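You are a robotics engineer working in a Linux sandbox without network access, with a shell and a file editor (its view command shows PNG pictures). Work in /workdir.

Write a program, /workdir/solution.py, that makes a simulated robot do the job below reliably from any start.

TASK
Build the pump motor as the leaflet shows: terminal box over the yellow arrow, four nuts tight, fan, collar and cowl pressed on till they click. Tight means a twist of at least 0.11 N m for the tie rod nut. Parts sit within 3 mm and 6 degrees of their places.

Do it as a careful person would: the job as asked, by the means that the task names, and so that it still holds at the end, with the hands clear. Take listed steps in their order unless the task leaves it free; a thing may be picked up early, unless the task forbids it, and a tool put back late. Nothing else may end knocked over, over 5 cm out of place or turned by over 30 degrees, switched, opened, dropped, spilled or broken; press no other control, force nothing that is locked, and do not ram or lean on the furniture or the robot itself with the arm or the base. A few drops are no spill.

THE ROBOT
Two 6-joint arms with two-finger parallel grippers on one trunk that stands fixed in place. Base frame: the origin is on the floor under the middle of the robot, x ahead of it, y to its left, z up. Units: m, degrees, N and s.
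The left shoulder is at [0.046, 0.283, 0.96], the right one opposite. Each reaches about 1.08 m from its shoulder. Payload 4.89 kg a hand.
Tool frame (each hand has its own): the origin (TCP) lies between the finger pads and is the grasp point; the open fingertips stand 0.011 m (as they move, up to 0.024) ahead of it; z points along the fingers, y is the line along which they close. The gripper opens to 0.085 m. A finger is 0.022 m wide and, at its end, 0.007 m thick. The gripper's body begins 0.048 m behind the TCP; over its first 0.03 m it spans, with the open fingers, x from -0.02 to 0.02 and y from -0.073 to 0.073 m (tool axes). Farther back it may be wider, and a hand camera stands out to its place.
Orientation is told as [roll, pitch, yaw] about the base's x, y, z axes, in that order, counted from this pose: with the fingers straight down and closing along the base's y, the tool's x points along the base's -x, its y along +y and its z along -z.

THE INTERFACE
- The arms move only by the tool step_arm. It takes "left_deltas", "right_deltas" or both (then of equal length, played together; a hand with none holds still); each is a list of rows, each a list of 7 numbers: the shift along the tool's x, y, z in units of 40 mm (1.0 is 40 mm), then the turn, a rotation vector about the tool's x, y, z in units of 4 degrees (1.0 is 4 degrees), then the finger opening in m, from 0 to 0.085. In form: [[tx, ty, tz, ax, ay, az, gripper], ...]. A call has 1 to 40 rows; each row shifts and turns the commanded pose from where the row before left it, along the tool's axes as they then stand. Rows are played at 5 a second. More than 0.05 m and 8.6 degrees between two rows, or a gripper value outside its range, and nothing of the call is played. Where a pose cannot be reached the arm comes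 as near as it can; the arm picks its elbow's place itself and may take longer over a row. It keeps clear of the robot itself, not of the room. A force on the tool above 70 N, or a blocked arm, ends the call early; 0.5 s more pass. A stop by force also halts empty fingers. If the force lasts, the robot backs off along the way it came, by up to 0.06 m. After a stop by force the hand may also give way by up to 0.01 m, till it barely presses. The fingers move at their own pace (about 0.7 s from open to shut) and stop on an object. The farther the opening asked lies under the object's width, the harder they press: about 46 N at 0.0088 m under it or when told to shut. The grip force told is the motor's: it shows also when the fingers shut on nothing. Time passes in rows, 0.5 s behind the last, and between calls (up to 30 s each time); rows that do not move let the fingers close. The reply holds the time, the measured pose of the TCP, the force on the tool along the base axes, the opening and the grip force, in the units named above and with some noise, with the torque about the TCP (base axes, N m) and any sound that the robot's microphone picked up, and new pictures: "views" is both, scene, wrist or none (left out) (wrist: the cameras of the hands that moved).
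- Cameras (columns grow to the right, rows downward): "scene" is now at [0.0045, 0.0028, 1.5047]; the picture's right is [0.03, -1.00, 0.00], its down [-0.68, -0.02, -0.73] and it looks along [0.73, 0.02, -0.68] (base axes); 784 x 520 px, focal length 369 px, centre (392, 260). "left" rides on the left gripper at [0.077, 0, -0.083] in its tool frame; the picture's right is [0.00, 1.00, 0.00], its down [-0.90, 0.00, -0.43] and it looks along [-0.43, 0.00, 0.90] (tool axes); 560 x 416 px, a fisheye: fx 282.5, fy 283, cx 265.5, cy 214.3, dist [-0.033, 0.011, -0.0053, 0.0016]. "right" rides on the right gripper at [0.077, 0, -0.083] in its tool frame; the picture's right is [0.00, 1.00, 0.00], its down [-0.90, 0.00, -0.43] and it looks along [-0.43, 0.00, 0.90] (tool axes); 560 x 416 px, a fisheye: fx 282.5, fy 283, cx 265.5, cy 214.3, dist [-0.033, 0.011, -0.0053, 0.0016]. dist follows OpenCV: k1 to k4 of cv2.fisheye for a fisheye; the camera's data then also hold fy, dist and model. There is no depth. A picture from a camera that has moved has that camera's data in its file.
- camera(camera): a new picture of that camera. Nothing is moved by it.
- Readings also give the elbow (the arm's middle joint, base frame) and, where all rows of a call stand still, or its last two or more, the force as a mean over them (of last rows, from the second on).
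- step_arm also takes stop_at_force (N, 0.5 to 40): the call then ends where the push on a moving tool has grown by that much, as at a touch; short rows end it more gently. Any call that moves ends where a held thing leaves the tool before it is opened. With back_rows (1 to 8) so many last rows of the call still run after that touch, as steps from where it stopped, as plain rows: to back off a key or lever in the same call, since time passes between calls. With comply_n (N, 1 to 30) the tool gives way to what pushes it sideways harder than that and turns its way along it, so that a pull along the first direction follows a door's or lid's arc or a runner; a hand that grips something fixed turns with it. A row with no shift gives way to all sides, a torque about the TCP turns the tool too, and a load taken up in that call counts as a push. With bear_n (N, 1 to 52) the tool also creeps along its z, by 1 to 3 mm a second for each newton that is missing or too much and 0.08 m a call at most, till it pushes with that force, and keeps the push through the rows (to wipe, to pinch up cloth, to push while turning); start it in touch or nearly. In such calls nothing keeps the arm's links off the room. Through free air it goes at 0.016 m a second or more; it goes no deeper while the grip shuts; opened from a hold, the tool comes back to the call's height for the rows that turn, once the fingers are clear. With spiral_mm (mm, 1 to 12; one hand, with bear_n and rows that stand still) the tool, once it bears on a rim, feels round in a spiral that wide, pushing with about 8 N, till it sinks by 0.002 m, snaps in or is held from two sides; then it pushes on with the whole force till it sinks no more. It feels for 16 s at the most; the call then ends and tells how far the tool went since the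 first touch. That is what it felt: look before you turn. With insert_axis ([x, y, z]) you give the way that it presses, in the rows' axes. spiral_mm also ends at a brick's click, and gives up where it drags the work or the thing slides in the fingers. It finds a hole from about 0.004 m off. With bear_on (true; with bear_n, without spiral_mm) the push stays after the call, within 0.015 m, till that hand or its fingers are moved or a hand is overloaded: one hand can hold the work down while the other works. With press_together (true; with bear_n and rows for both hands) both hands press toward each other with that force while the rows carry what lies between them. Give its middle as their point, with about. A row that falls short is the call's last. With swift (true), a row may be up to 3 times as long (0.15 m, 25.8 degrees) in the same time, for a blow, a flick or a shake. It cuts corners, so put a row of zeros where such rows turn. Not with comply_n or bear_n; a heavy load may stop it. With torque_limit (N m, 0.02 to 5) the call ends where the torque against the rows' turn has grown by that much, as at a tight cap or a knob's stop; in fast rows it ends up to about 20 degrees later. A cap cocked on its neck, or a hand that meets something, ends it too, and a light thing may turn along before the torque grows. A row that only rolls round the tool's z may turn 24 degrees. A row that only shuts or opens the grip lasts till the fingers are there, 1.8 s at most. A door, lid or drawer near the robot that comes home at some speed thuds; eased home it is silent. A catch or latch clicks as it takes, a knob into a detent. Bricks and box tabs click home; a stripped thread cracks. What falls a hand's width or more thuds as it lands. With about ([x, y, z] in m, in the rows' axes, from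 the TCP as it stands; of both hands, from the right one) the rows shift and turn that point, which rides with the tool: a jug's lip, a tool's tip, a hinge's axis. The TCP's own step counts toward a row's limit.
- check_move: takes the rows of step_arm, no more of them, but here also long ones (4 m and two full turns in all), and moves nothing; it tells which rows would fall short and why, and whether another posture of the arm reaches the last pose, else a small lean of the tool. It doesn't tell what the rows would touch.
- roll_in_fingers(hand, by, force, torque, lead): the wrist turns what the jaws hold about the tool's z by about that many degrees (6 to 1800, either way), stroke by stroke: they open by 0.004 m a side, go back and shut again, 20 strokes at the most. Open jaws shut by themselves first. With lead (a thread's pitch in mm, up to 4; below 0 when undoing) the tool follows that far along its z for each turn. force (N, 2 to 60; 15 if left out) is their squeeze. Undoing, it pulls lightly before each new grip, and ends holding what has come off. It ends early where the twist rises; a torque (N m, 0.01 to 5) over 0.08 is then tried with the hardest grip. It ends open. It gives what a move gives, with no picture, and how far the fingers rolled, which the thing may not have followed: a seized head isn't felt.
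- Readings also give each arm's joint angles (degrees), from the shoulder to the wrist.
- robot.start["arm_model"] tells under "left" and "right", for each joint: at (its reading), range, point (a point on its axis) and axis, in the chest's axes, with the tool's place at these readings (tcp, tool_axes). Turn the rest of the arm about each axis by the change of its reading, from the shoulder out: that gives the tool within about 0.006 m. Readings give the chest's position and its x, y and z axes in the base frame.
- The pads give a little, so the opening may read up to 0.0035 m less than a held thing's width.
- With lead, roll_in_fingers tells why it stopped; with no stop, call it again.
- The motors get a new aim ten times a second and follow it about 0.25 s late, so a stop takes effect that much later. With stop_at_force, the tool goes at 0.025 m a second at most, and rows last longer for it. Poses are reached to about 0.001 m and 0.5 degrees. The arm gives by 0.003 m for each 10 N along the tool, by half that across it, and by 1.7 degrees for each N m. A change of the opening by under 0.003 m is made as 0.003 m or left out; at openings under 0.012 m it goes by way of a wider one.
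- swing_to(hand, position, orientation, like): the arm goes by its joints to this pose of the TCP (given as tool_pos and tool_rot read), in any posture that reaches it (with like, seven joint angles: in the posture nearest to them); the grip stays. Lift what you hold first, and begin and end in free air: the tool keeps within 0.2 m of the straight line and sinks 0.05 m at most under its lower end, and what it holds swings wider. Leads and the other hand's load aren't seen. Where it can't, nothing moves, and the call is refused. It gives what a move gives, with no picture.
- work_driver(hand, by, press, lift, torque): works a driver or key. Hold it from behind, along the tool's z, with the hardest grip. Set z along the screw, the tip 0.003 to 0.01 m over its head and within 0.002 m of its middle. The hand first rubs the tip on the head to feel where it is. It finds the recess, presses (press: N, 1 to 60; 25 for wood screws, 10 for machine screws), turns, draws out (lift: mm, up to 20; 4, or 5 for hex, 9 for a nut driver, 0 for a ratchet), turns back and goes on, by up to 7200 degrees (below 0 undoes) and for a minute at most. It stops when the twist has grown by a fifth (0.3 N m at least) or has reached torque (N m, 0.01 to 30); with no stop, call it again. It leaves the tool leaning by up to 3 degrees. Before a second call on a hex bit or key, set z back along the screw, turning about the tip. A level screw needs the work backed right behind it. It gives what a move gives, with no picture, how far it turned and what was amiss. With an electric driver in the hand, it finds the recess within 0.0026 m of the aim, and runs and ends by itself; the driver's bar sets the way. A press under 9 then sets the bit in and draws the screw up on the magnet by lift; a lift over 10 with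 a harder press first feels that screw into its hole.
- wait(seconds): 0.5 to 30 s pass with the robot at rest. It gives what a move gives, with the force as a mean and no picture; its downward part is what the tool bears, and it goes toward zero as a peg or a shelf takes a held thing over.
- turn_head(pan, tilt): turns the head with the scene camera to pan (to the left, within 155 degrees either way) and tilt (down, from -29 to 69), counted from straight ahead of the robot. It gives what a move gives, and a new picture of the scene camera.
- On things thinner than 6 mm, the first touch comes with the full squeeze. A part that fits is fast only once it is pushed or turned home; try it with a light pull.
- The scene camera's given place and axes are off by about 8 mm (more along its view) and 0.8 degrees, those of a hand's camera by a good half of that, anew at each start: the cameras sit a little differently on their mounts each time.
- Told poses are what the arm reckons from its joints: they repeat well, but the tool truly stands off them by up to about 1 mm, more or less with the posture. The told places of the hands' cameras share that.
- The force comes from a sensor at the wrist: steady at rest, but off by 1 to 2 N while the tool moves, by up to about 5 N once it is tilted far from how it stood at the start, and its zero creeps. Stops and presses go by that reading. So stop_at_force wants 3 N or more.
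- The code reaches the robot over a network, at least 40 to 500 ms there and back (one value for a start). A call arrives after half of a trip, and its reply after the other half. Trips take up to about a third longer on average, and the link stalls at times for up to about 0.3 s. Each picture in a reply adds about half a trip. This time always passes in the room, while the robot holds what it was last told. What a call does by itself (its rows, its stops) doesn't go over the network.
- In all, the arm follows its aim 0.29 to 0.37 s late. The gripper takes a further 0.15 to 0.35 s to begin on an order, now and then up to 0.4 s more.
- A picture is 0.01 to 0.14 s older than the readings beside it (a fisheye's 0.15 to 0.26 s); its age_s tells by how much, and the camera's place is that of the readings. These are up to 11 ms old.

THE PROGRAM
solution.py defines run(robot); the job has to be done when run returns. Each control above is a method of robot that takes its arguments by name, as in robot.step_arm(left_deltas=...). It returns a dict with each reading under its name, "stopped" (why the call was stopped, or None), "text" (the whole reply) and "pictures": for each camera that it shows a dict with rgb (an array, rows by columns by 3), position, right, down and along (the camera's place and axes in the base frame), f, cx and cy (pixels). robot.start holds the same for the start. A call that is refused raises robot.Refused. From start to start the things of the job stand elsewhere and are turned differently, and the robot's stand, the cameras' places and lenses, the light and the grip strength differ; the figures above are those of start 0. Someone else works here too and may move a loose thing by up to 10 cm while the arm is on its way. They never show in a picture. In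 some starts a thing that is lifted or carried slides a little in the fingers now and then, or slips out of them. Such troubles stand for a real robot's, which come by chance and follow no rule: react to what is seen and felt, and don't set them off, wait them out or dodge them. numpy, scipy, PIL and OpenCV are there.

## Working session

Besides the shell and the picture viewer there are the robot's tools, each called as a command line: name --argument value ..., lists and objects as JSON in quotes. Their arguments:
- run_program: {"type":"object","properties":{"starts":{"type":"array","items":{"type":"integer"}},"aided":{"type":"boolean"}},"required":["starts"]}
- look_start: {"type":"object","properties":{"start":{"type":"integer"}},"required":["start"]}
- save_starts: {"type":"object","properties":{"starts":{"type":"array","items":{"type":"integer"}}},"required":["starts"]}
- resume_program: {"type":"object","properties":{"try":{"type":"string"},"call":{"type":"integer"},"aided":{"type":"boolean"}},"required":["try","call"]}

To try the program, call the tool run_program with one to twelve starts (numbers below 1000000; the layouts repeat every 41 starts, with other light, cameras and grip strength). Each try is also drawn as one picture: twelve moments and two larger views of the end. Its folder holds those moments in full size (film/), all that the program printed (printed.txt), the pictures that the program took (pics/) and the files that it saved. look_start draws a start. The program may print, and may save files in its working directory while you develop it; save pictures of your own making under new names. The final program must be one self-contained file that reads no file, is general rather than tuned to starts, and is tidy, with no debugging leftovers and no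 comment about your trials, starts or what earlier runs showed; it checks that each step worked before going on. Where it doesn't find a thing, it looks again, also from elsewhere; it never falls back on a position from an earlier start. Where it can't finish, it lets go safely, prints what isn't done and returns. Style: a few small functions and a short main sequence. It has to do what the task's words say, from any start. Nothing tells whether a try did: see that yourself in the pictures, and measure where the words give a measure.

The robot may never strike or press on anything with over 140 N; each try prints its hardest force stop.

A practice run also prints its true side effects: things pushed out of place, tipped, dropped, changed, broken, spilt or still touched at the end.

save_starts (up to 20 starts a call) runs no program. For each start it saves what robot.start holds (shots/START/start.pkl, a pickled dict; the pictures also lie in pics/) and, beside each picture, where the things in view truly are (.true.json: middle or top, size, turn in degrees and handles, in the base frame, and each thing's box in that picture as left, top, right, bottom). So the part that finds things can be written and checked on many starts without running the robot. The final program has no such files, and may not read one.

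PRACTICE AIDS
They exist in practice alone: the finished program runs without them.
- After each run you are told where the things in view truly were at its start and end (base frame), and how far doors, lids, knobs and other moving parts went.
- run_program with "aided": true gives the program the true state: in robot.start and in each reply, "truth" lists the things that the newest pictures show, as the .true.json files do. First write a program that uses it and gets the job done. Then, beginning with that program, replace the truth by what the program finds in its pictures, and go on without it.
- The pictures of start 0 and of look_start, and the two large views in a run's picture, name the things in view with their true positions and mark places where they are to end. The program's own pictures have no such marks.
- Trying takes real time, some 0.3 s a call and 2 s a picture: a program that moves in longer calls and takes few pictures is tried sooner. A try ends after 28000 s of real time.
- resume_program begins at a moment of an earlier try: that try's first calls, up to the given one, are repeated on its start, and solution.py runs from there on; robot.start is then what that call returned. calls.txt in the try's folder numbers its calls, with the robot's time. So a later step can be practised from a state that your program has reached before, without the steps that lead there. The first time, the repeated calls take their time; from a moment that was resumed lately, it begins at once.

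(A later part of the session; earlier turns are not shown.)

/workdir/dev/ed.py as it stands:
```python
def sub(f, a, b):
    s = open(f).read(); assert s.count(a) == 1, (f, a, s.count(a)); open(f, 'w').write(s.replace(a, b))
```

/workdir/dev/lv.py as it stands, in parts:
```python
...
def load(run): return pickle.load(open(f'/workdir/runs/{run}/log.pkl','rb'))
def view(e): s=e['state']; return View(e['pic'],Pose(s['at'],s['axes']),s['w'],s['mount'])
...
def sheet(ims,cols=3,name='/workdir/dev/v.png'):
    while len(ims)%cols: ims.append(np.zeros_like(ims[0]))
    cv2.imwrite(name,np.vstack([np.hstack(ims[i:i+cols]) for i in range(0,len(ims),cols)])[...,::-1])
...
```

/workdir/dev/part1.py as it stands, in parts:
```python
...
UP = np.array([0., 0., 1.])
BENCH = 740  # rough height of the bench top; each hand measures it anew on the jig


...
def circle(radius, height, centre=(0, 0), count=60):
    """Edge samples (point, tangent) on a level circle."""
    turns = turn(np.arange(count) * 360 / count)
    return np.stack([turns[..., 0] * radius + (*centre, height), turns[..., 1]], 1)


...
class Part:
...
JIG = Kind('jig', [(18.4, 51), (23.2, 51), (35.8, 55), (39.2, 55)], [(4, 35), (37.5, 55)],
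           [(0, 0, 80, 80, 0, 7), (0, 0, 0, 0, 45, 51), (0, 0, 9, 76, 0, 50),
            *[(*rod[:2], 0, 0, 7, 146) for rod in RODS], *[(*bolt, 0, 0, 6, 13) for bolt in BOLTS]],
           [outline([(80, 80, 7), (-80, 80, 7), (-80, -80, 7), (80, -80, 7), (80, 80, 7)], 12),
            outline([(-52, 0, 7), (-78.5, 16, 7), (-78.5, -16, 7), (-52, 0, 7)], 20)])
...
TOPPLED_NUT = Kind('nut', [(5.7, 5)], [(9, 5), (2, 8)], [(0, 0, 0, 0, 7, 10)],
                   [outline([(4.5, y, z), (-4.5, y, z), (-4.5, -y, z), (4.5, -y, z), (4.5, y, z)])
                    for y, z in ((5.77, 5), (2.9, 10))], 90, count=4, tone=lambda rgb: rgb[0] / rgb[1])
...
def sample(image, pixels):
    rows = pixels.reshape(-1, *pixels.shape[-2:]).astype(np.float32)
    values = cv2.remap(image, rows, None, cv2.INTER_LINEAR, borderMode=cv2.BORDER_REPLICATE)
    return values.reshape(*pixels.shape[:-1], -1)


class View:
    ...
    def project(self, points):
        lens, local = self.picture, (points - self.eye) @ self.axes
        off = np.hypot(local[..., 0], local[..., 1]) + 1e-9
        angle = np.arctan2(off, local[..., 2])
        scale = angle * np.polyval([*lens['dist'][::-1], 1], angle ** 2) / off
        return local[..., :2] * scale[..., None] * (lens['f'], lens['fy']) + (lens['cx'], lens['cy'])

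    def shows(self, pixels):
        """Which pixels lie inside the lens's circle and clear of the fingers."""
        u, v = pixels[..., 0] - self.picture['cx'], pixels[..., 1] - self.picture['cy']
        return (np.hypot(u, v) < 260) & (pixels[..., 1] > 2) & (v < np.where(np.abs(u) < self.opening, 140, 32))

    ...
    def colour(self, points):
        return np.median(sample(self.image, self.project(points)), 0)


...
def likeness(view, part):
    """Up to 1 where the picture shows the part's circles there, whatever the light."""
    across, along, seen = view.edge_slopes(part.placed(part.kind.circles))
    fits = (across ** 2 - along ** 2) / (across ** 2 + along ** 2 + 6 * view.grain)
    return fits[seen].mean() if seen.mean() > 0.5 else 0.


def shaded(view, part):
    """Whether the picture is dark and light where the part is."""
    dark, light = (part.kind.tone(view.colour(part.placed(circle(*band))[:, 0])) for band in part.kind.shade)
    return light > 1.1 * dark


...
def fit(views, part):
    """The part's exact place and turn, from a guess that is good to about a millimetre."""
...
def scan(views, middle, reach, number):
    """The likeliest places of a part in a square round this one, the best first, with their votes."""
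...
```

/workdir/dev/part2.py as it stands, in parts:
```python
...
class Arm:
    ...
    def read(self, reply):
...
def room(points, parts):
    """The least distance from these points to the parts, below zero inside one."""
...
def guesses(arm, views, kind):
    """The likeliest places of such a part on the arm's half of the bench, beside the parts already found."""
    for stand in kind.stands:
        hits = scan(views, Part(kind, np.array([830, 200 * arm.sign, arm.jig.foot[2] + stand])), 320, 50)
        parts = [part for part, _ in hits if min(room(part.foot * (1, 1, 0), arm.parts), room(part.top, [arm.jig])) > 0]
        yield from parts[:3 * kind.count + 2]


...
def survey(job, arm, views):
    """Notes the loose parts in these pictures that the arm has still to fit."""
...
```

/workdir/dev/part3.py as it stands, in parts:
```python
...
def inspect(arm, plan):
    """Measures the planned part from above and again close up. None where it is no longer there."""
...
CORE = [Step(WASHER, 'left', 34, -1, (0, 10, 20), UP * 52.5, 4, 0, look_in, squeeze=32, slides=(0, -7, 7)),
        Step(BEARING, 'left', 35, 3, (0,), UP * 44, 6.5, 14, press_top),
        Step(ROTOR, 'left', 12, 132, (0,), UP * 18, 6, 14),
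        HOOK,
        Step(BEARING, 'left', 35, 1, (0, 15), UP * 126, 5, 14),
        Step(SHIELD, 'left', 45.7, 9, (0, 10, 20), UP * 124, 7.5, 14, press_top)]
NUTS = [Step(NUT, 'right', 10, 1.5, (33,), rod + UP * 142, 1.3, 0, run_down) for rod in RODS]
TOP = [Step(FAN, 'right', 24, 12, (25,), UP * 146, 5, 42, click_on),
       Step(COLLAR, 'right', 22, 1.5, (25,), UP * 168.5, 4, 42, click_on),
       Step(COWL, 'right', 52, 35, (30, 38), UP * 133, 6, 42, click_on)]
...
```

```bash
cd /workdir; cat dev/t12.py; echo ------; cat dev/t10.py; echo ------; cat dev/lv.py; echo ------; cat dev/wrap.py; echo; cat dev/final.sh; cat dev/build.sh; for r in runs/063_*; do echo == $r; ls $r; cat $r/notes.txt | head -40; done
```

```text
from lv import *
ims=[]
for run in ('060_start62','054_start48','041_start7'):
    L=load(run)
    gs=[e for e in L if e['side']=='right' and ('glimpse' in e['where'] or 'inspect' in e['where'])]
    for a,b in zip(gs,gs[1:]):
        if b['n']-a['n']>4 or not b['truth']: continue
        far,near=view(a),view(b)
        os_=[o for o in b['truth'] if o['name']=='tie rod nut' and 60<o['tilt']<120 and np.linalg.norm(np.array(o['centre'])*1000-near.pose.at)<80]
        if not os_: continue
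        o=os_[0]; true=np.array(o['centre'])*1000-UP*5; jz=b['state']['jig'][0][2]
        part=Part(TOPPLED_NUT,np.r_[true[:2]+(1,-1),jz])
        for v in (far,near): part=max(scan([v],part,8,3),key=lambda hit: hit[1]+0.3*shaded(v,hit[0]))[0]
        views, ray = [far, near], (part.top - near.eye) / (part.top - near.eye)[2]
        along = [replace(part, foot=part.foot + ray * rise) for rise in np.arange(-4, 4.1, 0.5)]
        p=fit(views,max(along, key=lambda part: sharpness(views, part, part.kind.circles)))
        q=p.foot+ray*(jz-p.foot[2])
        # pose search at the known height with the marks alone
        marks=np.vstack(TOPPLED_NUT.marks)
        sc=lambda x: sharpness(views,Part(TOPPLED_NUT,np.r_[x[:2],jz],x[2]),marks)
        x=max((climb(sc,np.r_[part.foot[:2],y],np.array([.7,.7,5])) for y in range(0,180,15)),key=sc)
        print(run[4:],b['n'],'scan',(part.foot-true).round(1),'fit',(p.foot-true).round(1),'yaw %d'%wrap(p.yaw-o['yaw'],90),'ray',(q-true).round(1),'marks',(x[:2]-true[:2]).round(1),'%d'%wrap(x[2]-o['yaw'],180))
------
# regression of survey on logged tours
from lv import *
NAMES = {'wave washer':WASHER,'orange-sealed bearing':BEARING,'motor rotor':ROTOR,'rear end shield':SHIELD,'upright stator housing':STATOR,'tie rod nut':NUT,'cooling fan':FAN,'fan collar':COLLAR,'fan cowl':COWL}
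class O: pass
for run in sys.argv[1:]:
    L=load(run)
    for side in ('right','left'):
        es=[e for e in L if e['side']==side]
        st=next(e['state'] for e in es if e['state']['jig'] is not None)
        vs=[view(e).set_mount(st['mount']) for e in es[:4]]
        arm=O(); arm.side=side; arm.sign=1 if side=='left' else -1; arm.jig=Part(JIG,*st['jig'])
        job=O(); job.todo=CORE+NUTS+TOP; job.fixed=[arm.jig]
        survey(job,arm,vs)
        T={(o['name'],tuple(o['centre'])):o for e in es[:4] for o in e['truth'] if o['name'] in NAMES}
        bad=[]
        for p in arm.parts:
            d=min([np.linalg.norm(np.array(o['centre'][:2])*1000-p.foot[:2]) for o in T.values() if NAMES[o['name']] is p.kind] or [999])
            if d>(15 if p.kind is STATOR else 4): bad.append((p.kind.name,p.kind is TOPPLED_NUT,p.foot.round()))
        print(run,side,len(arm.parts),bad,flush=True)
------
import sys, pickle; sys.path.insert(0,'/workdir')
exec(open('/workdir/dev/part1.py').read()+open('/workdir/dev/part2.py').read()+open('/workdir/dev/part3.py').read())
np.set_printoptions(precision=2,suppress=True,linewidth=200)
def load(run): return pickle.load(open(f'/workdir/runs/{run}/log.pkl','rb'))
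def view(e): s=e['state']; return View(e['pic'],Pose(s['at'],s['axes']),s['w'],s['mount'])
def draw(v,part=None):
    im=v.picture['rgb'].copy()
    if part is not None:
        for u in v.project(part.placed(part.kind.edges)[:,0]):
            if 0<=u[0]<559 and 0<=u[1]<415: im[int(u[1]+.5),int(u[0]+.5)]=(255,0,255)
    return im
def sheet(ims,cols=3,name='/workdir/dev/v.png'):
    while len(ims)%cols: ims.append(np.zeros_like(ims[0]))
    cv2.imwrite(name,np.vstack([np.hstack(ims[i:i+cols]) for i in range(0,len(ims),cols)])[...,::-1])
def note(*a,**k): pass
------


# ======== development wrapper
import pickle as _pickle, traceback as _tb
_NAMES = {WASHER:'wave washer',BEARING:'orange-sealed bearing',ROTOR:'motor rotor',SHIELD:'rear end shield',STATOR:'upright stator housing',NUT:'tie rod nut',TOPPLED_NUT:'tie rod nut',FAN:'cooling fan',COLLAR:'fan collar',COWL:'fan cowl'}
class _Spy:
    def __init__(s, robot): s.r, s.start, s.n, s.log, s.truth, s.t, s.out = robot, robot.start, 0, [], [], 0, open('notes.txt', 'w'); s.Refused = robot.Refused
    def __getattr__(s, name):
        f = getattr(s.r, name)
        def call(**kw):
            r = f(**kw); s.last = r; s.n += 1; s.t = r.get('time_s', s.t); s.truth = r.get('truth', s.truth)
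            if r.get('stopped') and 'as was asked' not in r['stopped']: s.say('  STOP', r['stopped'][:150])
            if r.get('heard'): s.say('  HEARD', r['heard'])
            if name != 'check_move' and any('out of reach' in k for k in r): s.say('  SHORT', [(k, v) for k, v in r.items() if 'out of reach' in k])
            _watch(s)
            if name == 'camera': s.log.append(dict(n=s.n, side=kw['camera'], pic=r['pictures'][kw['camera']], truth=r.get('truth'), where=[f.name for f in _tb.extract_stack()[-6:-1]], state=_state(kw['camera'])))
            return r
        return call
    def say(s, *a): print(s.n, int(s.t), *a, file=s.out, flush=True)
_arms = {}
def _state(side):
    a = _arms.get(side)
    if a is None: return None
    h = a.hold
    return dict(at=a.pose.at, axes=a.pose.axes, w=a.width, mount=a.mount, jig=a.jig and (a.jig.foot, a.jig.yaw), hold=h and (h.step.kind.name, h.part.foot, h.part.yaw, h.pose.at, h.pose.axes))
_init = Arm.__init__
def _arm_init(self, robot, side): _init(self, robot, side); _arms[side] = self
Arm.__init__ = _arm_init
_buf = []
def _true(s, k, foot):
    c = [o for o in s.truth or [] if o['name'] == _NAMES[k]]
    if not c: return ''
    o = min(c, key=lambda o: np.linalg.norm(np.array(o['centre']) * 1000 - foot)); f = np.r_[np.array(o['centre'][:2]), o['foot_top_z'][0]] * 1000
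    if k is STATOR: f = f + turn(o['yaw'] + 90)[:, 0] * 11.5
    return 'true %s d %s y%d t%d' % (_f(f, 0), _f(f - foot), o['yaw'], o['tilt'])
def _f(v, n=1): return '(' + ' '.join('%.*f' % (n, x) for x in v) + ')'
_last = {}
_ref = {}
def _watch(s):
    for side, a in _arms.items():
        h = a.hold
        if not h or not s.last or side + '_tool_pos' not in s.last: continue
        c = [o for o in s.truth or [] if o['name'] == _NAMES[h.step.kind]]
        if not c: continue
        at = 1000 * np.array(s.last[side + '_tool_pos'])
        o = min(c, key=lambda o: np.linalg.norm(np.array(o['centre']) * 1000 - at))
        axes = Rotation.from_euler('xyz', s.last[side + '_tool_rot'], degrees=True).as_matrix() @ pointing(0, 0)
        d = (np.array(o['centre']) * 1000 - at) @ axes
        if np.linalg.norm(d) > 300: continue
        old = _ref.get(id(h))
        if old is None: _ref[id(h)] = (d, o['tilt'], h); continue
        if np.linalg.norm(d - old[0]) > 2.2 or abs(o['tilt'] - old[1]) > 2:
            s.say('  MOVED', h.step.kind.name[:6], _f(d - old[0]), 't%d' % o['tilt'], 'at', _f(at, 0), [f.name for f in _tb.extract_stack()[-8:-3]])
            _ref[id(h)] = (d, o['tilt'], h)
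def note(tag, arm, goal=None, look=False, nut=None, when=True, log=False):
    if not when: return
    if log: _buf.append(tag); return
    if look: arm.look()
    s = arm.robot; t = ''
    if arm.hold: _last[arm.side] = arm.hold
    h = arm.hold or (_last.get(arm.side) if tag.split()[0] in ('pushed', 'click', 'pressed', 'SLIP') else None)
    if nut: t = _true(s, NUT, nut.foot) + ' ' + ' '.join(_buf); _buf.clear()
    elif h:
        foot = arm.pose.at + arm.pose.axes @ h.pose.axes.T @ (h.part.foot - h.pose.at); k = h.step.kind
        t = k.name[:6] + ' ' + (_true(s, k, foot) or _f(foot))
    s.say(tag, t, ('togo %s' % _f(arm.pose.at - goal.at)) if goal else '', 'w%.1f F%s' % (arm.width, _f(arm.force, 0)))
_run = run
def run(robot):
    spy = _Spy(robot)
    try: _run(spy)
    except Exception: spy.say(_tb.format_exc()); raise
    finally: _pickle.dump(spy.log, open('log.pkl', 'wb'))

cd /workdir; cat dev/part1.py dev/part2.py dev/part3.py | grep -v '^ *note(' > solution.py; python -c "import solution"; awk 'length > 120 {print FILENAME": "FNR": "length}' solution.py; wc -l solution.py; grep -n "note\b\|note(" solution.py
cd /workdir; cat dev/part1.py dev/part2.py dev/part3.py dev/wrap.py > solution.py; python -c "import solution"
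== runs/063_start3
calls.txt
film
film.png
log.pkl
notes.txt
pics
printed.txt
solution.py
31 33 survey sta(870 -106 738 11) cow(1007 -290 738 0) fan(839 -240 739 0) col(783 -333 739 0) nut(763 -86 740 16) nut(761 -42 740 -1) nut(636 -131 740 -26) nut(705 -227 739 -28)   w85.3 F(1 1 1)
42 63 gripped tilt 0 slide -6 nut true (636 -131 740) d (0.4 0.2 0.7) y-28 t0  w10.1 F(0 0 0)
46 74   MOVED nut (0.3 0.2 0.3) t65 at (636 -152 960) ['set_down', 'carry', 'cruise', 'move', 'glide']
47 82   STOP stopped in row 36 (right hand): the held thing left the tool; the commanded pose is now the measured one
47 82   HEARD thud
47 82   MOVED nut (-86.6 74.0 39.4) t90 at (636 -152 854) ['run', 'build', 'set_down', 'feel', 'glide']
59 104 gripped tilt 0 slide -6 nut true (705 -228 740) d (0.5 -0.7 0.7) y-30 t0  w10.1 F(-0 -0 1)
63 115   MOVED nut (0.3 0.6 0.8) t65 at (710 -246 960) ['set_down', 'carry', 'cruise', 'move', 'glide']
65 130 set down nut true (706 -232 738) d (1.4 -4.8 -6.9) y-150 t65 togo (0.1 0.1 0.6) w10.1 F(-2 -1 2)
81 151 survey sta(870 -106 738 12) cow(1007 -290 737 0) fan(839 -240 739 0) col(783 -333 739 0) nut(762 -86 740 9) nut(761 -42 739 -1) nut(1116 -76 748 -28) nut(709 -136 745 9)   w85.3 F(0 0 1)
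81 151 TRUE [(709, -233, 90), (710, -136, 90), (762, -42, 0), (763, -86, 0)] toppled 1   w85.3 F(0 0 1)
89 172 seen [ 709.6 -136.   738.5] lean [0 0] 0.54 0.80   w23.5 F(-0 -0 0)
103 198 seen [ 710.8 -135.5  741.6] lean [0 0] 0.55 0.64   w24.4 F(-0 0 0)
106 203 gripped tilt 0 slide -7 nut true (711 -137 738) d (0.5 -2.3 -2.2) y-177 t90  w11.5 F(-0 -1 1)
110 216   MOVED nut (-0.3 -0.1 1.3) t25 at (718 -153 960) ['set_down', 'carry', 'cruise', 'move', 'glide']
112 231 set down nut true (712 -138 739) d (1.5 -3.6 -3.3) y80 t25 togo (-0.0 0.1 0.0) w11.5 F(-3 -2 1)
128 252 survey sta(870 -106 738 12) cow(1007 -290 737 0) fan(839 -239 739 0) col(783 -333 738 0) nut(762 -86 740 10) nut(761 -42 740 0) nut(712 -139 740 22) nut(1142 -127 740 -8)   w84.8 F(0 0 0)
128 252 TRUE [(709, -233, 90), (713, -140, 0), (762, -42, 0), (763, -86, 0)] toppled 0   w84.8 F(0 0 0)
== runs/063_start58
calls.txt
film
film.png
log.pkl
notes.txt
pics
printed.txt
solution.py
31 40 survey sta(945 -120 741 -42) cow(994 -340 739 0) fan(867 -274 740 0) col(665 -271 739 0) nut(768 -97 740 -2) nut(755 -143 741 -1) nut(697 -118 741 -20) nut(727 -67 741 25)   w85.1 F(1 -1 1)
42 71 gripped tilt 0 slide -6 nut true (727 -67 740) d (-0.1 0.1 -0.9) y-96 t0  w10.1 F(-0 -0 1)
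46 83   MOVED nut (-1.1 -0.6 0.2) t65 at (728 -87 960) ['set_down', 'carry', 'cruise', 'move', 'glide']
48 98 set down nut true (727 -71 738) d (-0.0 -3.9 -8.1) y169 t65 togo (-0.0 -0.1 0.1) w10.1 F(-1 -0 2)
62 126 gripped tilt 0 slide -6 nut true (696 -118 740) d (-0.8 0.1 -1.4) y-82 t0  w10.1 F(0 -0 1)
66 134   STOP stopped in row 8 (right hand): the held thing left the tool; the commanded pose is now the measured one
66 134   HEARD thud
66 134   MOVED nut (-35.7 -28.8 187.9) t0 at (694 -125 960) ['set_down', 'carry', 'cruise', 'move', 'glide']
79 151 survey sta(945 -120 741 -42) cow(994 -340 739 0) fan(867 -274 740 0) col(665 -271 739 0) nut(768 -97 741 -2) nut(755 -143 741 3) nut(690 -116 741 24) nut(1146 -98 742 -17)   w85.1 F(0 -1 1)
79 151 TRUE [(690, -117, 0), (730, -74, 90), (754, -143, 0), (768, -97, 0)] toppled 0   w85.1 F(0 -1 1)
== runs/063_start62
calls.txt
film
film.png
log.pkl
notes.txt
pics
printed.txt
solution.py
31 36 survey sta(1007 -85 739 -28) cow(1014 -311 737 0) fan(831 -339 739 0) col(806 -207 739 0) nut(827 -259 740 -5) nut(875 -189 739 -14) nut(638 -31 741 22) nut(727 -148 741 -28)   w85.1 F(0 0 0)
42 66 gripped tilt 0 slide -6 nut true (728 -148 740) d (1.0 0.5 0.4) y-87 t0  w10.1 F(0 1 0)
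46 78   MOVED nut (-0.2 0.5 0.5) t65 at (726 -169 961) ['set_down', 'carry', 'cruise', 'move', 'glide']
48 93 set down nut true (727 -153 738) d (-0.1 -4.6 -7.0) y163 t65 togo (0.1 -0.0 0.3) w10.1 F(-3 3 4)
59 115 seen [638.  -30.5 740. ] lean [0 0] 0.70 0.90   w22.1 F(1 1 0)
62 120 gripped tilt 0 slide -6 nut true (638 -30 740) d (0.1 0.6 -0.3) y-96 t0  w10.1 F(-0 1 0)
66 131   MOVED nut (1.0 -0.4 0.0) t65 at (649 -47 960) ['set_down', 'carry', 'cruise', 'move', 'glide']
68 146 set down nut true (640 -34 739) d (1.7 -2.8 -6.9) y-159 t65 togo (0.5 -0.6 0.6) w10.1 F(0 3 0)
84 168 survey sta(1007 -85 740 -28) cow(1015 -312 737 0) fan(831 -339 739 0) col(806 -207 739 0) nut(828 -259 739 -4) nut(875 -189 740 -25) nut(723 -156 745 0) nut(643 -36 747 34)   w85.1 F(0 1 -0)
84 168 TRUE [(644, -35, 90), (724, -156, 90), (827, -259, 0), (875, -189, 0)] toppled 2   w85.1 F(0 1 -0)
92 191 seen [645.3 -34.  737.7] lean [0 0] 0.67 0.80   w23.5 F(0 0 1)
106 215 seen [ 723.2 -156.3  741.1] lean [0 0] 0.59 0.69   w24.4 F(0 1 0)
125 241 survey sta(1006 -86 740 -28) cow(1014 -311 737 0) fan(831 -339 739 0) col(806 -207 739 0) nut(827 -259 740 -4) nut(875 -187 741 -15) nut(724 -157 744 0) nut(643 -36 746 26)   w85.1 F(1 1 0)
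125 241 TRUE [(645, -35, 90), (724, -157, 90), (827, -259, 0), (875, -189, 0)] toppled 2   w85.1 F(1 1 0)
133 265 seen [ 724.1 -158.2  746.4] lean [0 0] 0.61 0.75   w24.1 F(1 1 1)
136 271 gripped tilt 0 slide -7 nut true (724 -157 740) d (-0.2 -2.1 -0.6) y180 t90  w11.5 F(0 0 1)
140 284   MOVED nut (-0.5 -0.2 0.1) t25 at (731 -172 960) ['set_down', 'carry', 'cruise', 'move', 'glide']
142 299 set down nut true (726 -158 740) d (1.2 -3.4 -2.7) y22 t25 togo (0.6 0.3 0.0) w11.5 F(-0 2 0)
158 321 survey sta(1007 -86 739 -28) cow(1014 -311 738 0) fan(831 -340 739 0) col(806 -207 739 0) nut(727 -160 740 28) nut(827 -258 741 1) nut(876 -188 738 -17) nut(644 -36 746 25)   w85.1 F(1 1 1)
158 321 TRUE [(645, -35, 90), (727, -160, 0), (827, -259, 0), (875, -189, 0)] toppled 1   w85.1 F(1 1 1)
166 345 seen [644.9 -37.5 748.4] lean [0 0] 0.65 0.74   w23.5 F(0 1 1)
169 351 gripped tilt 0 slide -7 nut true (644 -35 738) d (0.9 -1.5 -2.6) y-156 t90  w11.5 F(1 1 1)
173 365   MOVED nut (-0.5 1.0 0.0) t25 at (653 -49 960) ['set_down', 'carry', 'cruise', 'move', 'glide']
175 380 set down nut true (645 -36 739) d (1.4 -2.6 -3.7) y-23 t25 togo (0.6 0.2 0.1) w11.5 F(-0 3 1)
191 402 survey sta(1008 -85 738 -28) cow(1015 -311 736 0) fan(831 -339 739 0) col(806 -207 739 0) nut(827 -259 739 -5) nut(875 -189 740 -25) nut(726 -160 741 24) nut(647 -36 735 -26)   w85.1 F(1 2 0)
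191 402 TRUE [(647, -38, 0), (727, -160, 0), (827, -259, 0), (875, -189, 0)] toppled 0   w85.1 F(1 2 0)
```

```bash
cd /workdir/dev; cat > t13.py <<'E'
from lv import *
class O: pass
ims=[]
for run,n in (('063_start3',81),('063_start3',128),('063_start58',79)):
    L=load(run)
    es=[e for e in L if e['side']=='right' and e['n']<=n][-4:]
    st=es[-1]['state']
    vs=[view(e) for e in es]
    arm=O(); arm.side='right'; arm.sign=-1; arm.jig=Part(JIG,*st['jig'])
    job=O(); job.todo=CORE+NUTS+TOP; job.fixed=[arm.jig]
    survey(job,arm,vs)
    print(run,n)
    for p in arm.parts:
        if p.kind.name=='nut': print('  ',p.kind is TOPPLED_NUT,p.foot.round(1),[(round(float(likeness(v,p)),2),bool(shaded(v,p))) for v in vs])
    T={tuple(np.round(np.array(o['centre'])*1000)):o for e in es for o in e['truth'] if o['name']=='tie rod nut' and o['tilt']>60}
    arm.parts=[p for p in arm.parts if p.kind.name!='nut']
    gs=list(guesses(arm,vs,TOPPLED_NUT))
    for c,o in T.items():
        i=int(np.argmin([np.linalg.norm(g.foot[:2]-c[:2]) for g in gs])); p=fit(vs,gs[i])
        print('  true toppled',c,'guess',i,gs[i].foot.round(),p.foot.round(1),[(round(float(likeness(v,p)),2),bool(shaded(v,p))) for v in vs])
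    survey(job,arm,vs)
    for v in vs:
        im=v.picture['rgb'].copy()
        for p in arm.parts:
            if p.kind.name=='nut':
                u=v.project(p.top)
                if v.shows(u): cv2.circle(im,(int(u[0]),int(u[1])),12,(255,0,255),1)
        ims.append(im)
sheet(ims,4)
E
python t13.py
```

```text
063_start3 81
   False [762.4 -85.9 740.1] [(0.87, True), (0.0, True), (0.86, True), (0.77, True)]
   False [761.5 -41.6 738.5] [(0.33, False), (0.0, True), (0.89, True), (0.93, True)]
   False [1116.   -75.8  748.2] [(0.0, False), (0.0, False), (0.64, True), (0.22, False)]
   True [ 709.4 -135.6  745.1] [(0.77, True), (0.0, False), (0.0, False), (0.71, True)]
  true toppled (np.float64(710.0), np.float64(-136.0), np.float64(745.0)) guess 5 [ 711. -136.  740.] [ 709.4 -135.6  745.1] [(0.77, True), (0.0, False), (0.0, False), (0.71, True)]
  true toppled (np.float64(709.0), np.float64(-233.0), np.float64(745.0)) guess 1 [ 710. -233.  740.] [ 708.2 -232.6  742.8] [(0.7, True), (0.0, False), (0.0, False), (0.66, True)]
063_start3 128
   False [762.3 -85.9 739.8] [(0.86, True), (0.9, True), (0.85, True), (0.76, True)]
   False [761.1 -41.9 740. ] [(0.55, True), (0.81, True), (0.86, True), (0.83, True)]
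   False [ 712.4 -139.2  739.5] [(0.91, True), (0.83, True), (0.0, False), (0.84, True)]
   False [1141.8 -126.5  740.2] [(0.21, False), (0.73, True), (0.0, False), (0.0, False)]
  true toppled (np.float64(709.0), np.float64(-233.0), np.float64(745.0)) guess 1 [ 710. -233.  740.] [ 708.7 -232.9  742.7] [(0.71, True), (0.0, False), (0.0, False), (0.71, True)]
063_start58 79
   False [768.2 -97.  740.6] [(0.76, True), (0.85, True), (0.84, True), (0.8, True)]
   False [ 755.  -143.1  740.5] [(0.88, True), (0.84, True), (0.0, True), (0.78, True)]
   False [ 690.5 -116.4  740.6] [(0.94, True), (0.0, False), (0.0, False), (0.8, True)]
   False [1146.5  -97.6  741.8] [(0.0, False), (0.0, False), (0.6, True), (0.29, True)]
  true toppled (np.float64(730.0), np.float64(-74.0), np.float64(745.0)) guess 3 [732. -73. 742.] [729.9 -73.9 746.5] [(0.75, False), (0.0, True), (0.0, False), (0.66, True)]
```

View /workdir/dev/v.png

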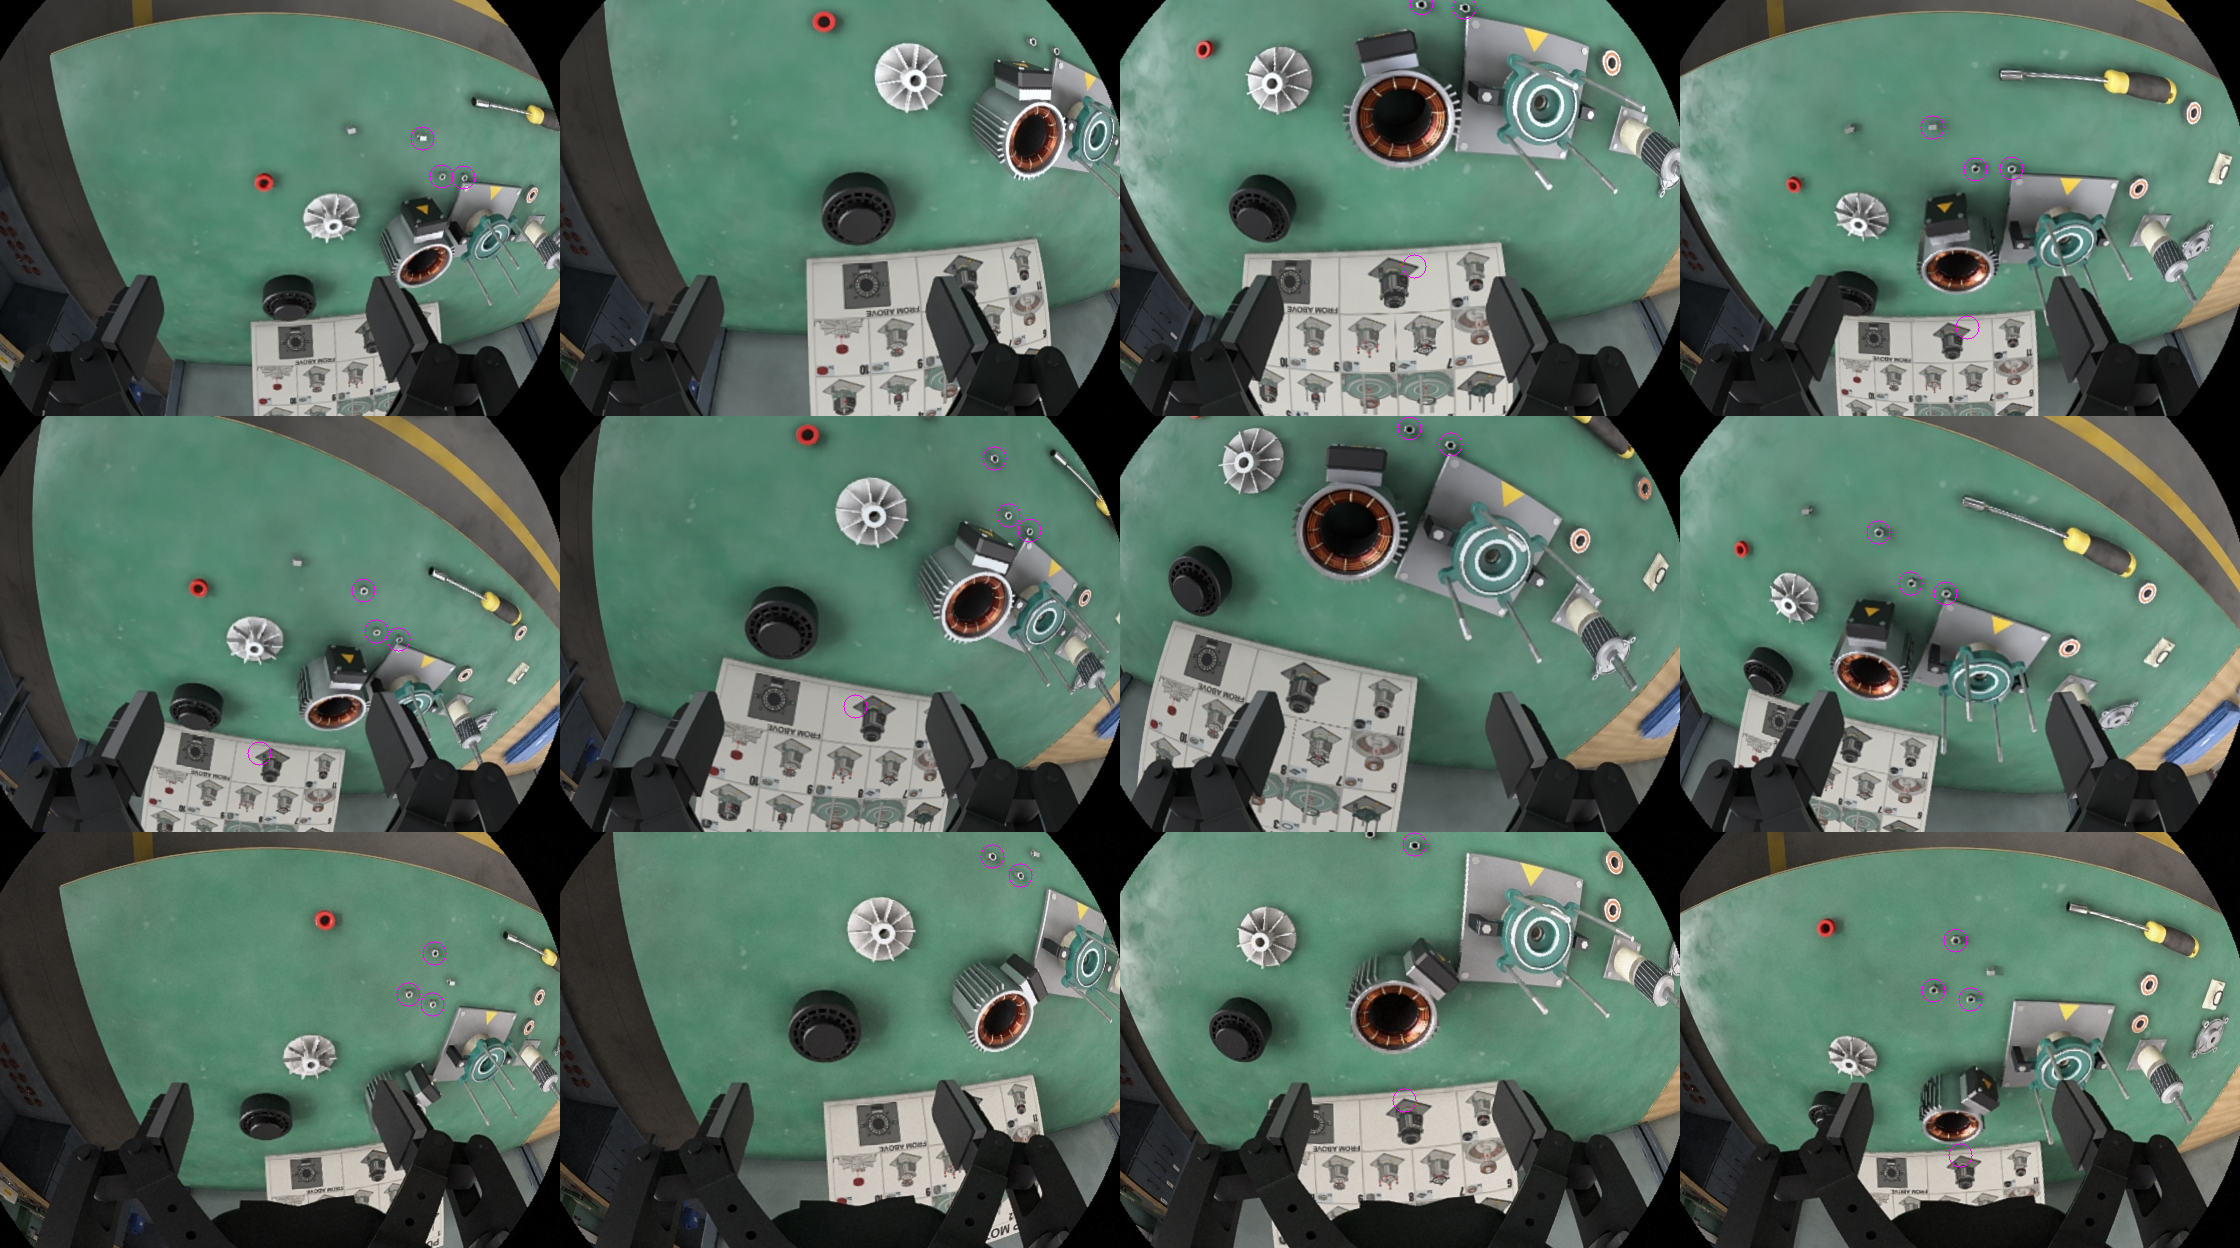

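```bash
cd /workdir/dev; mkdir -p v7; cp part1.py part2.py part3.py v7/; cat > e.py <<'E'
from ed import sub
import inspect; print(inspect.getsource(sub))
E
python e.py
python - <<'E'
import re
p='/workdir/dev/part2.py'; s=open(p).read()
old='''    """The likeliest places of such a part on the arm's half of the bench, beside the parts already found."""
    for stand in kind.stands:
        hits = scan(views, Part(kind, np.array([830, 200 * arm.sign, arm.jig.foot[2] + stand])), 320, 50)
        parts = [part for part, _ in hits if min(room(part.foot * (1, 1, 0), arm.parts), room(part.top, [arm.jig])) > 0]
'''
new='''    """The likeliest places of such a part within reach on the arm's half of the bench, beside those already found."""
    for stand in kind.stands:
        hits = scan(views, Part(kind, np.array([830, 200 * arm.sign, arm.jig.foot[2] + stand])), 320, 50)
        parts = [part for part, _ in hits if np.linalg.norm(part.foot - arm.shoulder) < REACH
                 and room(part.foot * (1, 1, 0), arm.parts) > 0 and room(part.top, [arm.jig]) > 0]
'''
assert old in s
open(p,'w').write(s.replace(old,new))
p='/workdir/dev/part1.py'; s=open(p).read()
old="BENCH = 740  # rough height of the bench top; each hand measures it anew on the jig\n"
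assert old in s
open(p,'w').write(s.replace(old,old+"REACH = 1080  # of an arm, from its shoulder\n"))
for f in ('t10.py','t13.py'):
    s=open(f).read()
    s=s.replace("arm.jig=Part(JIG,*st['jig'])","arm.jig=Part(JIG,*st['jig']); arm.shoulder=np.array([46,283*arm.sign,960])")
    open(f,'w').write(s)
E
python t13.py; nproc; ls ../runs | grep -E '^0(53|60)_' | tr '\n' ' '
```

```text
def sub(f, a, b):
    s = open(f).read(); assert s.count(a) == 1, (f, a, s.count(a)); open(f, 'w').write(s.replace(a, b))

063_start3 81
   False [762.4 -85.9 740.1] [(0.87, True), (0.0, True), (0.86, True), (0.77, True)]
   False [761.5 -41.6 738.5] [(0.33, False), (0.0, True), (0.89, True), (0.93, True)]
   True [ 709.4 -135.6  745.1] [(0.77, True), (0.0, False), (0.0, False), (0.71, True)]
   True [ 708.2 -232.6  742.8] [(0.7, True), (0.0, False), (0.0, False), (0.66, True)]
  true toppled (np.float64(710.0), np.float64(-136.0), np.float64(745.0)) guess 5 [ 711. -136.  740.] [ 709.4 -135.6  745.1] [(0.77, True), (0.0, False), (0.0, False), (0.71, True)]
  true toppled (np.float64(709.0), np.float64(-233.0), np.float64(745.0)) guess 1 [ 710. -233.  740.] [ 708.2 -232.6  742.8] [(0.7, True), (0.0, False), (0.0, False), (0.66, True)]
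063_start3 128
   False [762.3 -85.9 739.8] [(0.86, True), (0.9, True), (0.85, True), (0.76, True)]
   False [761.1 -41.9 740. ] [(0.55, True), (0.81, True), (0.86, True), (0.83, True)]
   False [ 712.4 -139.2  739.5] [(0.91, True), (0.83, True), (0.0, False), (0.84, True)]
   True [ 708.7 -232.9  742.7] [(0.71, True), (0.0, False), (0.0, False), (0.71, True)]
  true toppled (np.float64(709.0), np.float64(-233.0), np.float64(745.0)) guess 1 [ 710. -233.  740.] [ 708.7 -232.9  742.7] [(0.71, True), (0.0, False), (0.0, False), (0.71, True)]
063_start58 79
   False [768.2 -97.  740.6] [(0.76, True), (0.85, True), (0.84, True), (0.8, True)]
   False [ 755.  -143.1  740.5] [(0.88, True), (0.84, True), (0.0, True), (0.78, True)]
   False [ 690.5 -116.4  740.6] [(0.94, True), (0.0, False), (0.0, False), (0.8, True)]
   True [729.9 -73.9 746.5] [(0.75, False), (0.0, True), (0.0, False), (0.66, True)]
  true toppled (np.float64(730.0), np.float64(-74.0), np.float64(745.0)) guess 3 [732. -73. 742.] [729.9 -73.9 746.5] [(0.75, False), (0.0, True), (0.0, False), (0.66, True)]
2
053_start24 053_start26 053_start27 053_start29 053_start30 053_start32 053_start34 053_start35 053_start38 053_start39 053_start40 053_start45 060_start29 060_start48 060_start57 060_start58 060_start59 060_start60 060_start61 060_start62 060_start63 060_start64 060_start65 060_start66 <string>:109: RuntimeWarning: divide by zero encountered in scalar divide
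```

```bash
cd /workdir/dev; python - <<'E'
from ed import sub
sub('part1.py',"        return np.median(sample(self.image, self.project(points)), 0)\n","        return np.median(sample(self.image, self.project(points)), 0).clip(1)\n")
E
(timeout 560 python t10.py 060_start29 060_start48 060_start57 060_start58 060_start59 060_start60 > a.txt 2>&1 &
timeout 560 python t10.py 060_start61 060_start62 060_start63 060_start64 060_start65 060_start66 > b.txt 2>&1; wait); cat a.txt b.txt; cat plantest.py
```

```text
060_start29 right 8 []
060_start29 left 5 []
060_start48 right 8 []
060_start48 left 5 []
060_start57 right 8 []
060_start57 left 5 []
060_start58 right 8 []
060_start58 left 5 []
060_start59 right 8 []
060_start59 left 5 []
060_start60 right 8 []
060_start60 left 5 []
060_start61 right 8 []
060_start61 left 5 []
060_start62 right 8 []
060_start62 left 5 []
Traceback (most recent call last):
  File "/workdir/dev/t10.py", line 9, in <module>
    st=next(e['state'] for e in es if e['state']['jig'] is not None)
StopIteration
import sys, json, glob; sys.path.insert(0,'/workdir/dev')
import kin
exec(open('/workdir/dev/part1.py').read()+open('/workdir/dev/part2.py').read()+open('/workdir/dev/part3.py').read())
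NAMES = {'wave washer':WASHER,'orange-sealed bearing':BEARING,'motor rotor':ROTOR,'rear end shield':SHIELD,'upright stator housing':STATOR,'tie rod nut':NUT,'cooling fan':FAN,'fan collar':COLLAR,'fan cowl':COWL}
def parts(s):
    T={}
    for f in glob.glob(f'/workdir/shots/{s}/pics/*.true.json'):
        d=json.load(open(f))
        for o in (d if isinstance(d,list) else d.get('things',d)): T[(o['name'],tuple(o['centre']))]=o
    out=[]
    for o in T.values():
        if o['name'] not in NAMES: continue
        k=NAMES[o['name']]; f=np.r_[o['centre'][:2],o['foot_top_z'][0]]*1000
        if k is STATOR: f=f+turn(o['yaw']+90)[:,0]*11.5
        out.append(Part(k,f,wrap(o['yaw']+90,k.period)))
    return out
class Fake(Arm):
    def __init__(s, side):
        s.side=side; s.sign=1 if side=='left' else -1; s.shoulder=np.array([46,283*s.sign,960.]); s.hold=None; s.jig=Part(JIG,np.array([850,40,740.]),0)
    def reaches(s,pose):
        p=pose+turn(s.heading(pose.at))[:,0]*6
        return kin.ik(s.side,p.at/1000,p.axes)[1]<1 and kin.ik(s.side,p.at_height(s.cruise_height()).at/1000,p.axes)[1]<1
class J: pass
if __name__=='__main__':
  for s in range(40):
    P=parts(s); arms={sd:Fake(sd) for sd in ('left','right')}; job=J(); job.fixed=[arms['left'].jig]
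    for sd,a in arms.items(): a.parts=[p for p in P if p.kind in [st.kind for st in CORE+NUTS+TOP if st.side==sd]]
    line=[]; job.fixed+=[replace(p,kind=STANDS[p.kind]) for p in P if p.kind in STANDS]
    for st in CORE+NUTS+TOP:
        a=arms[st.side]
        if any(p.kind is st.kind for p in a.parts):
            pl=plan_grip(a,st,a.parts,job.fixed+a.parts)
            if pl is None: line.append(st.kind.name[:4]+':NONE')
            else:
                others=job.fixed+[o for o in a.parts if o is not pl.part]
                c=min(room(hand_points(pl.pose.back(b),st.width+12),others) for b in (0,LAST_LOOK))
                a.hold=pl; foot=a.jig.foot+st.seat; g=pl.pose_at(foot,placing_heading(a,foot))
                ok=st.kind is ROTOR or a.reaches(g); a.hold=None
                if c<6 or (pl.tilt!=st.tilts[0] and st.kind is not SHIELD) or pl.slide or not ok: line.append('%s:t%d c%d%s'%(st.kind.name[:4],pl.tilt,c,'' if ok else ' NOREACH'))
                a.parts.remove(pl.part)
        job.fixed.append(Part(st.kind,arms['left'].jig.foot+st.seat,0))
    if line: print(s,*line,end=' | ')
```

```bash
cd /workdir/dev; (timeout 560 python t10.py 060_start64 060_start65 060_start66 > a.txt 2>&1 &
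timeout 560 python plantest.py > b.txt 2>&1; wait); cat a.txt b.txt; echo; cd ..; sh dev/final.sh; mkdir -p dev/v8; cp dev/part?.py dev/v8/; cp solution.py dev/v8/solution_b.py; python -m pyflakes solution.py 2>&1 | head
```

```text
060_start64 right 8 []
060_start64 left 5 []
060_start65 right 8 []
060_start65 left 5 []
060_start66 right 8 []
060_start66 left 5 []
5 stat:NONE | 14 bear:t15 c6 | 15 stat:NONE | 16 bear:t0 c0 | 18 stat:t18 c5 | 21 stat:NONE | 28 bear:t0 c3 nut:t33 c4 | 33 nut:t33 c0 | 36 nut:t33 c0 | 
1064 solution.py
python3.13: No module named pyflakes
```

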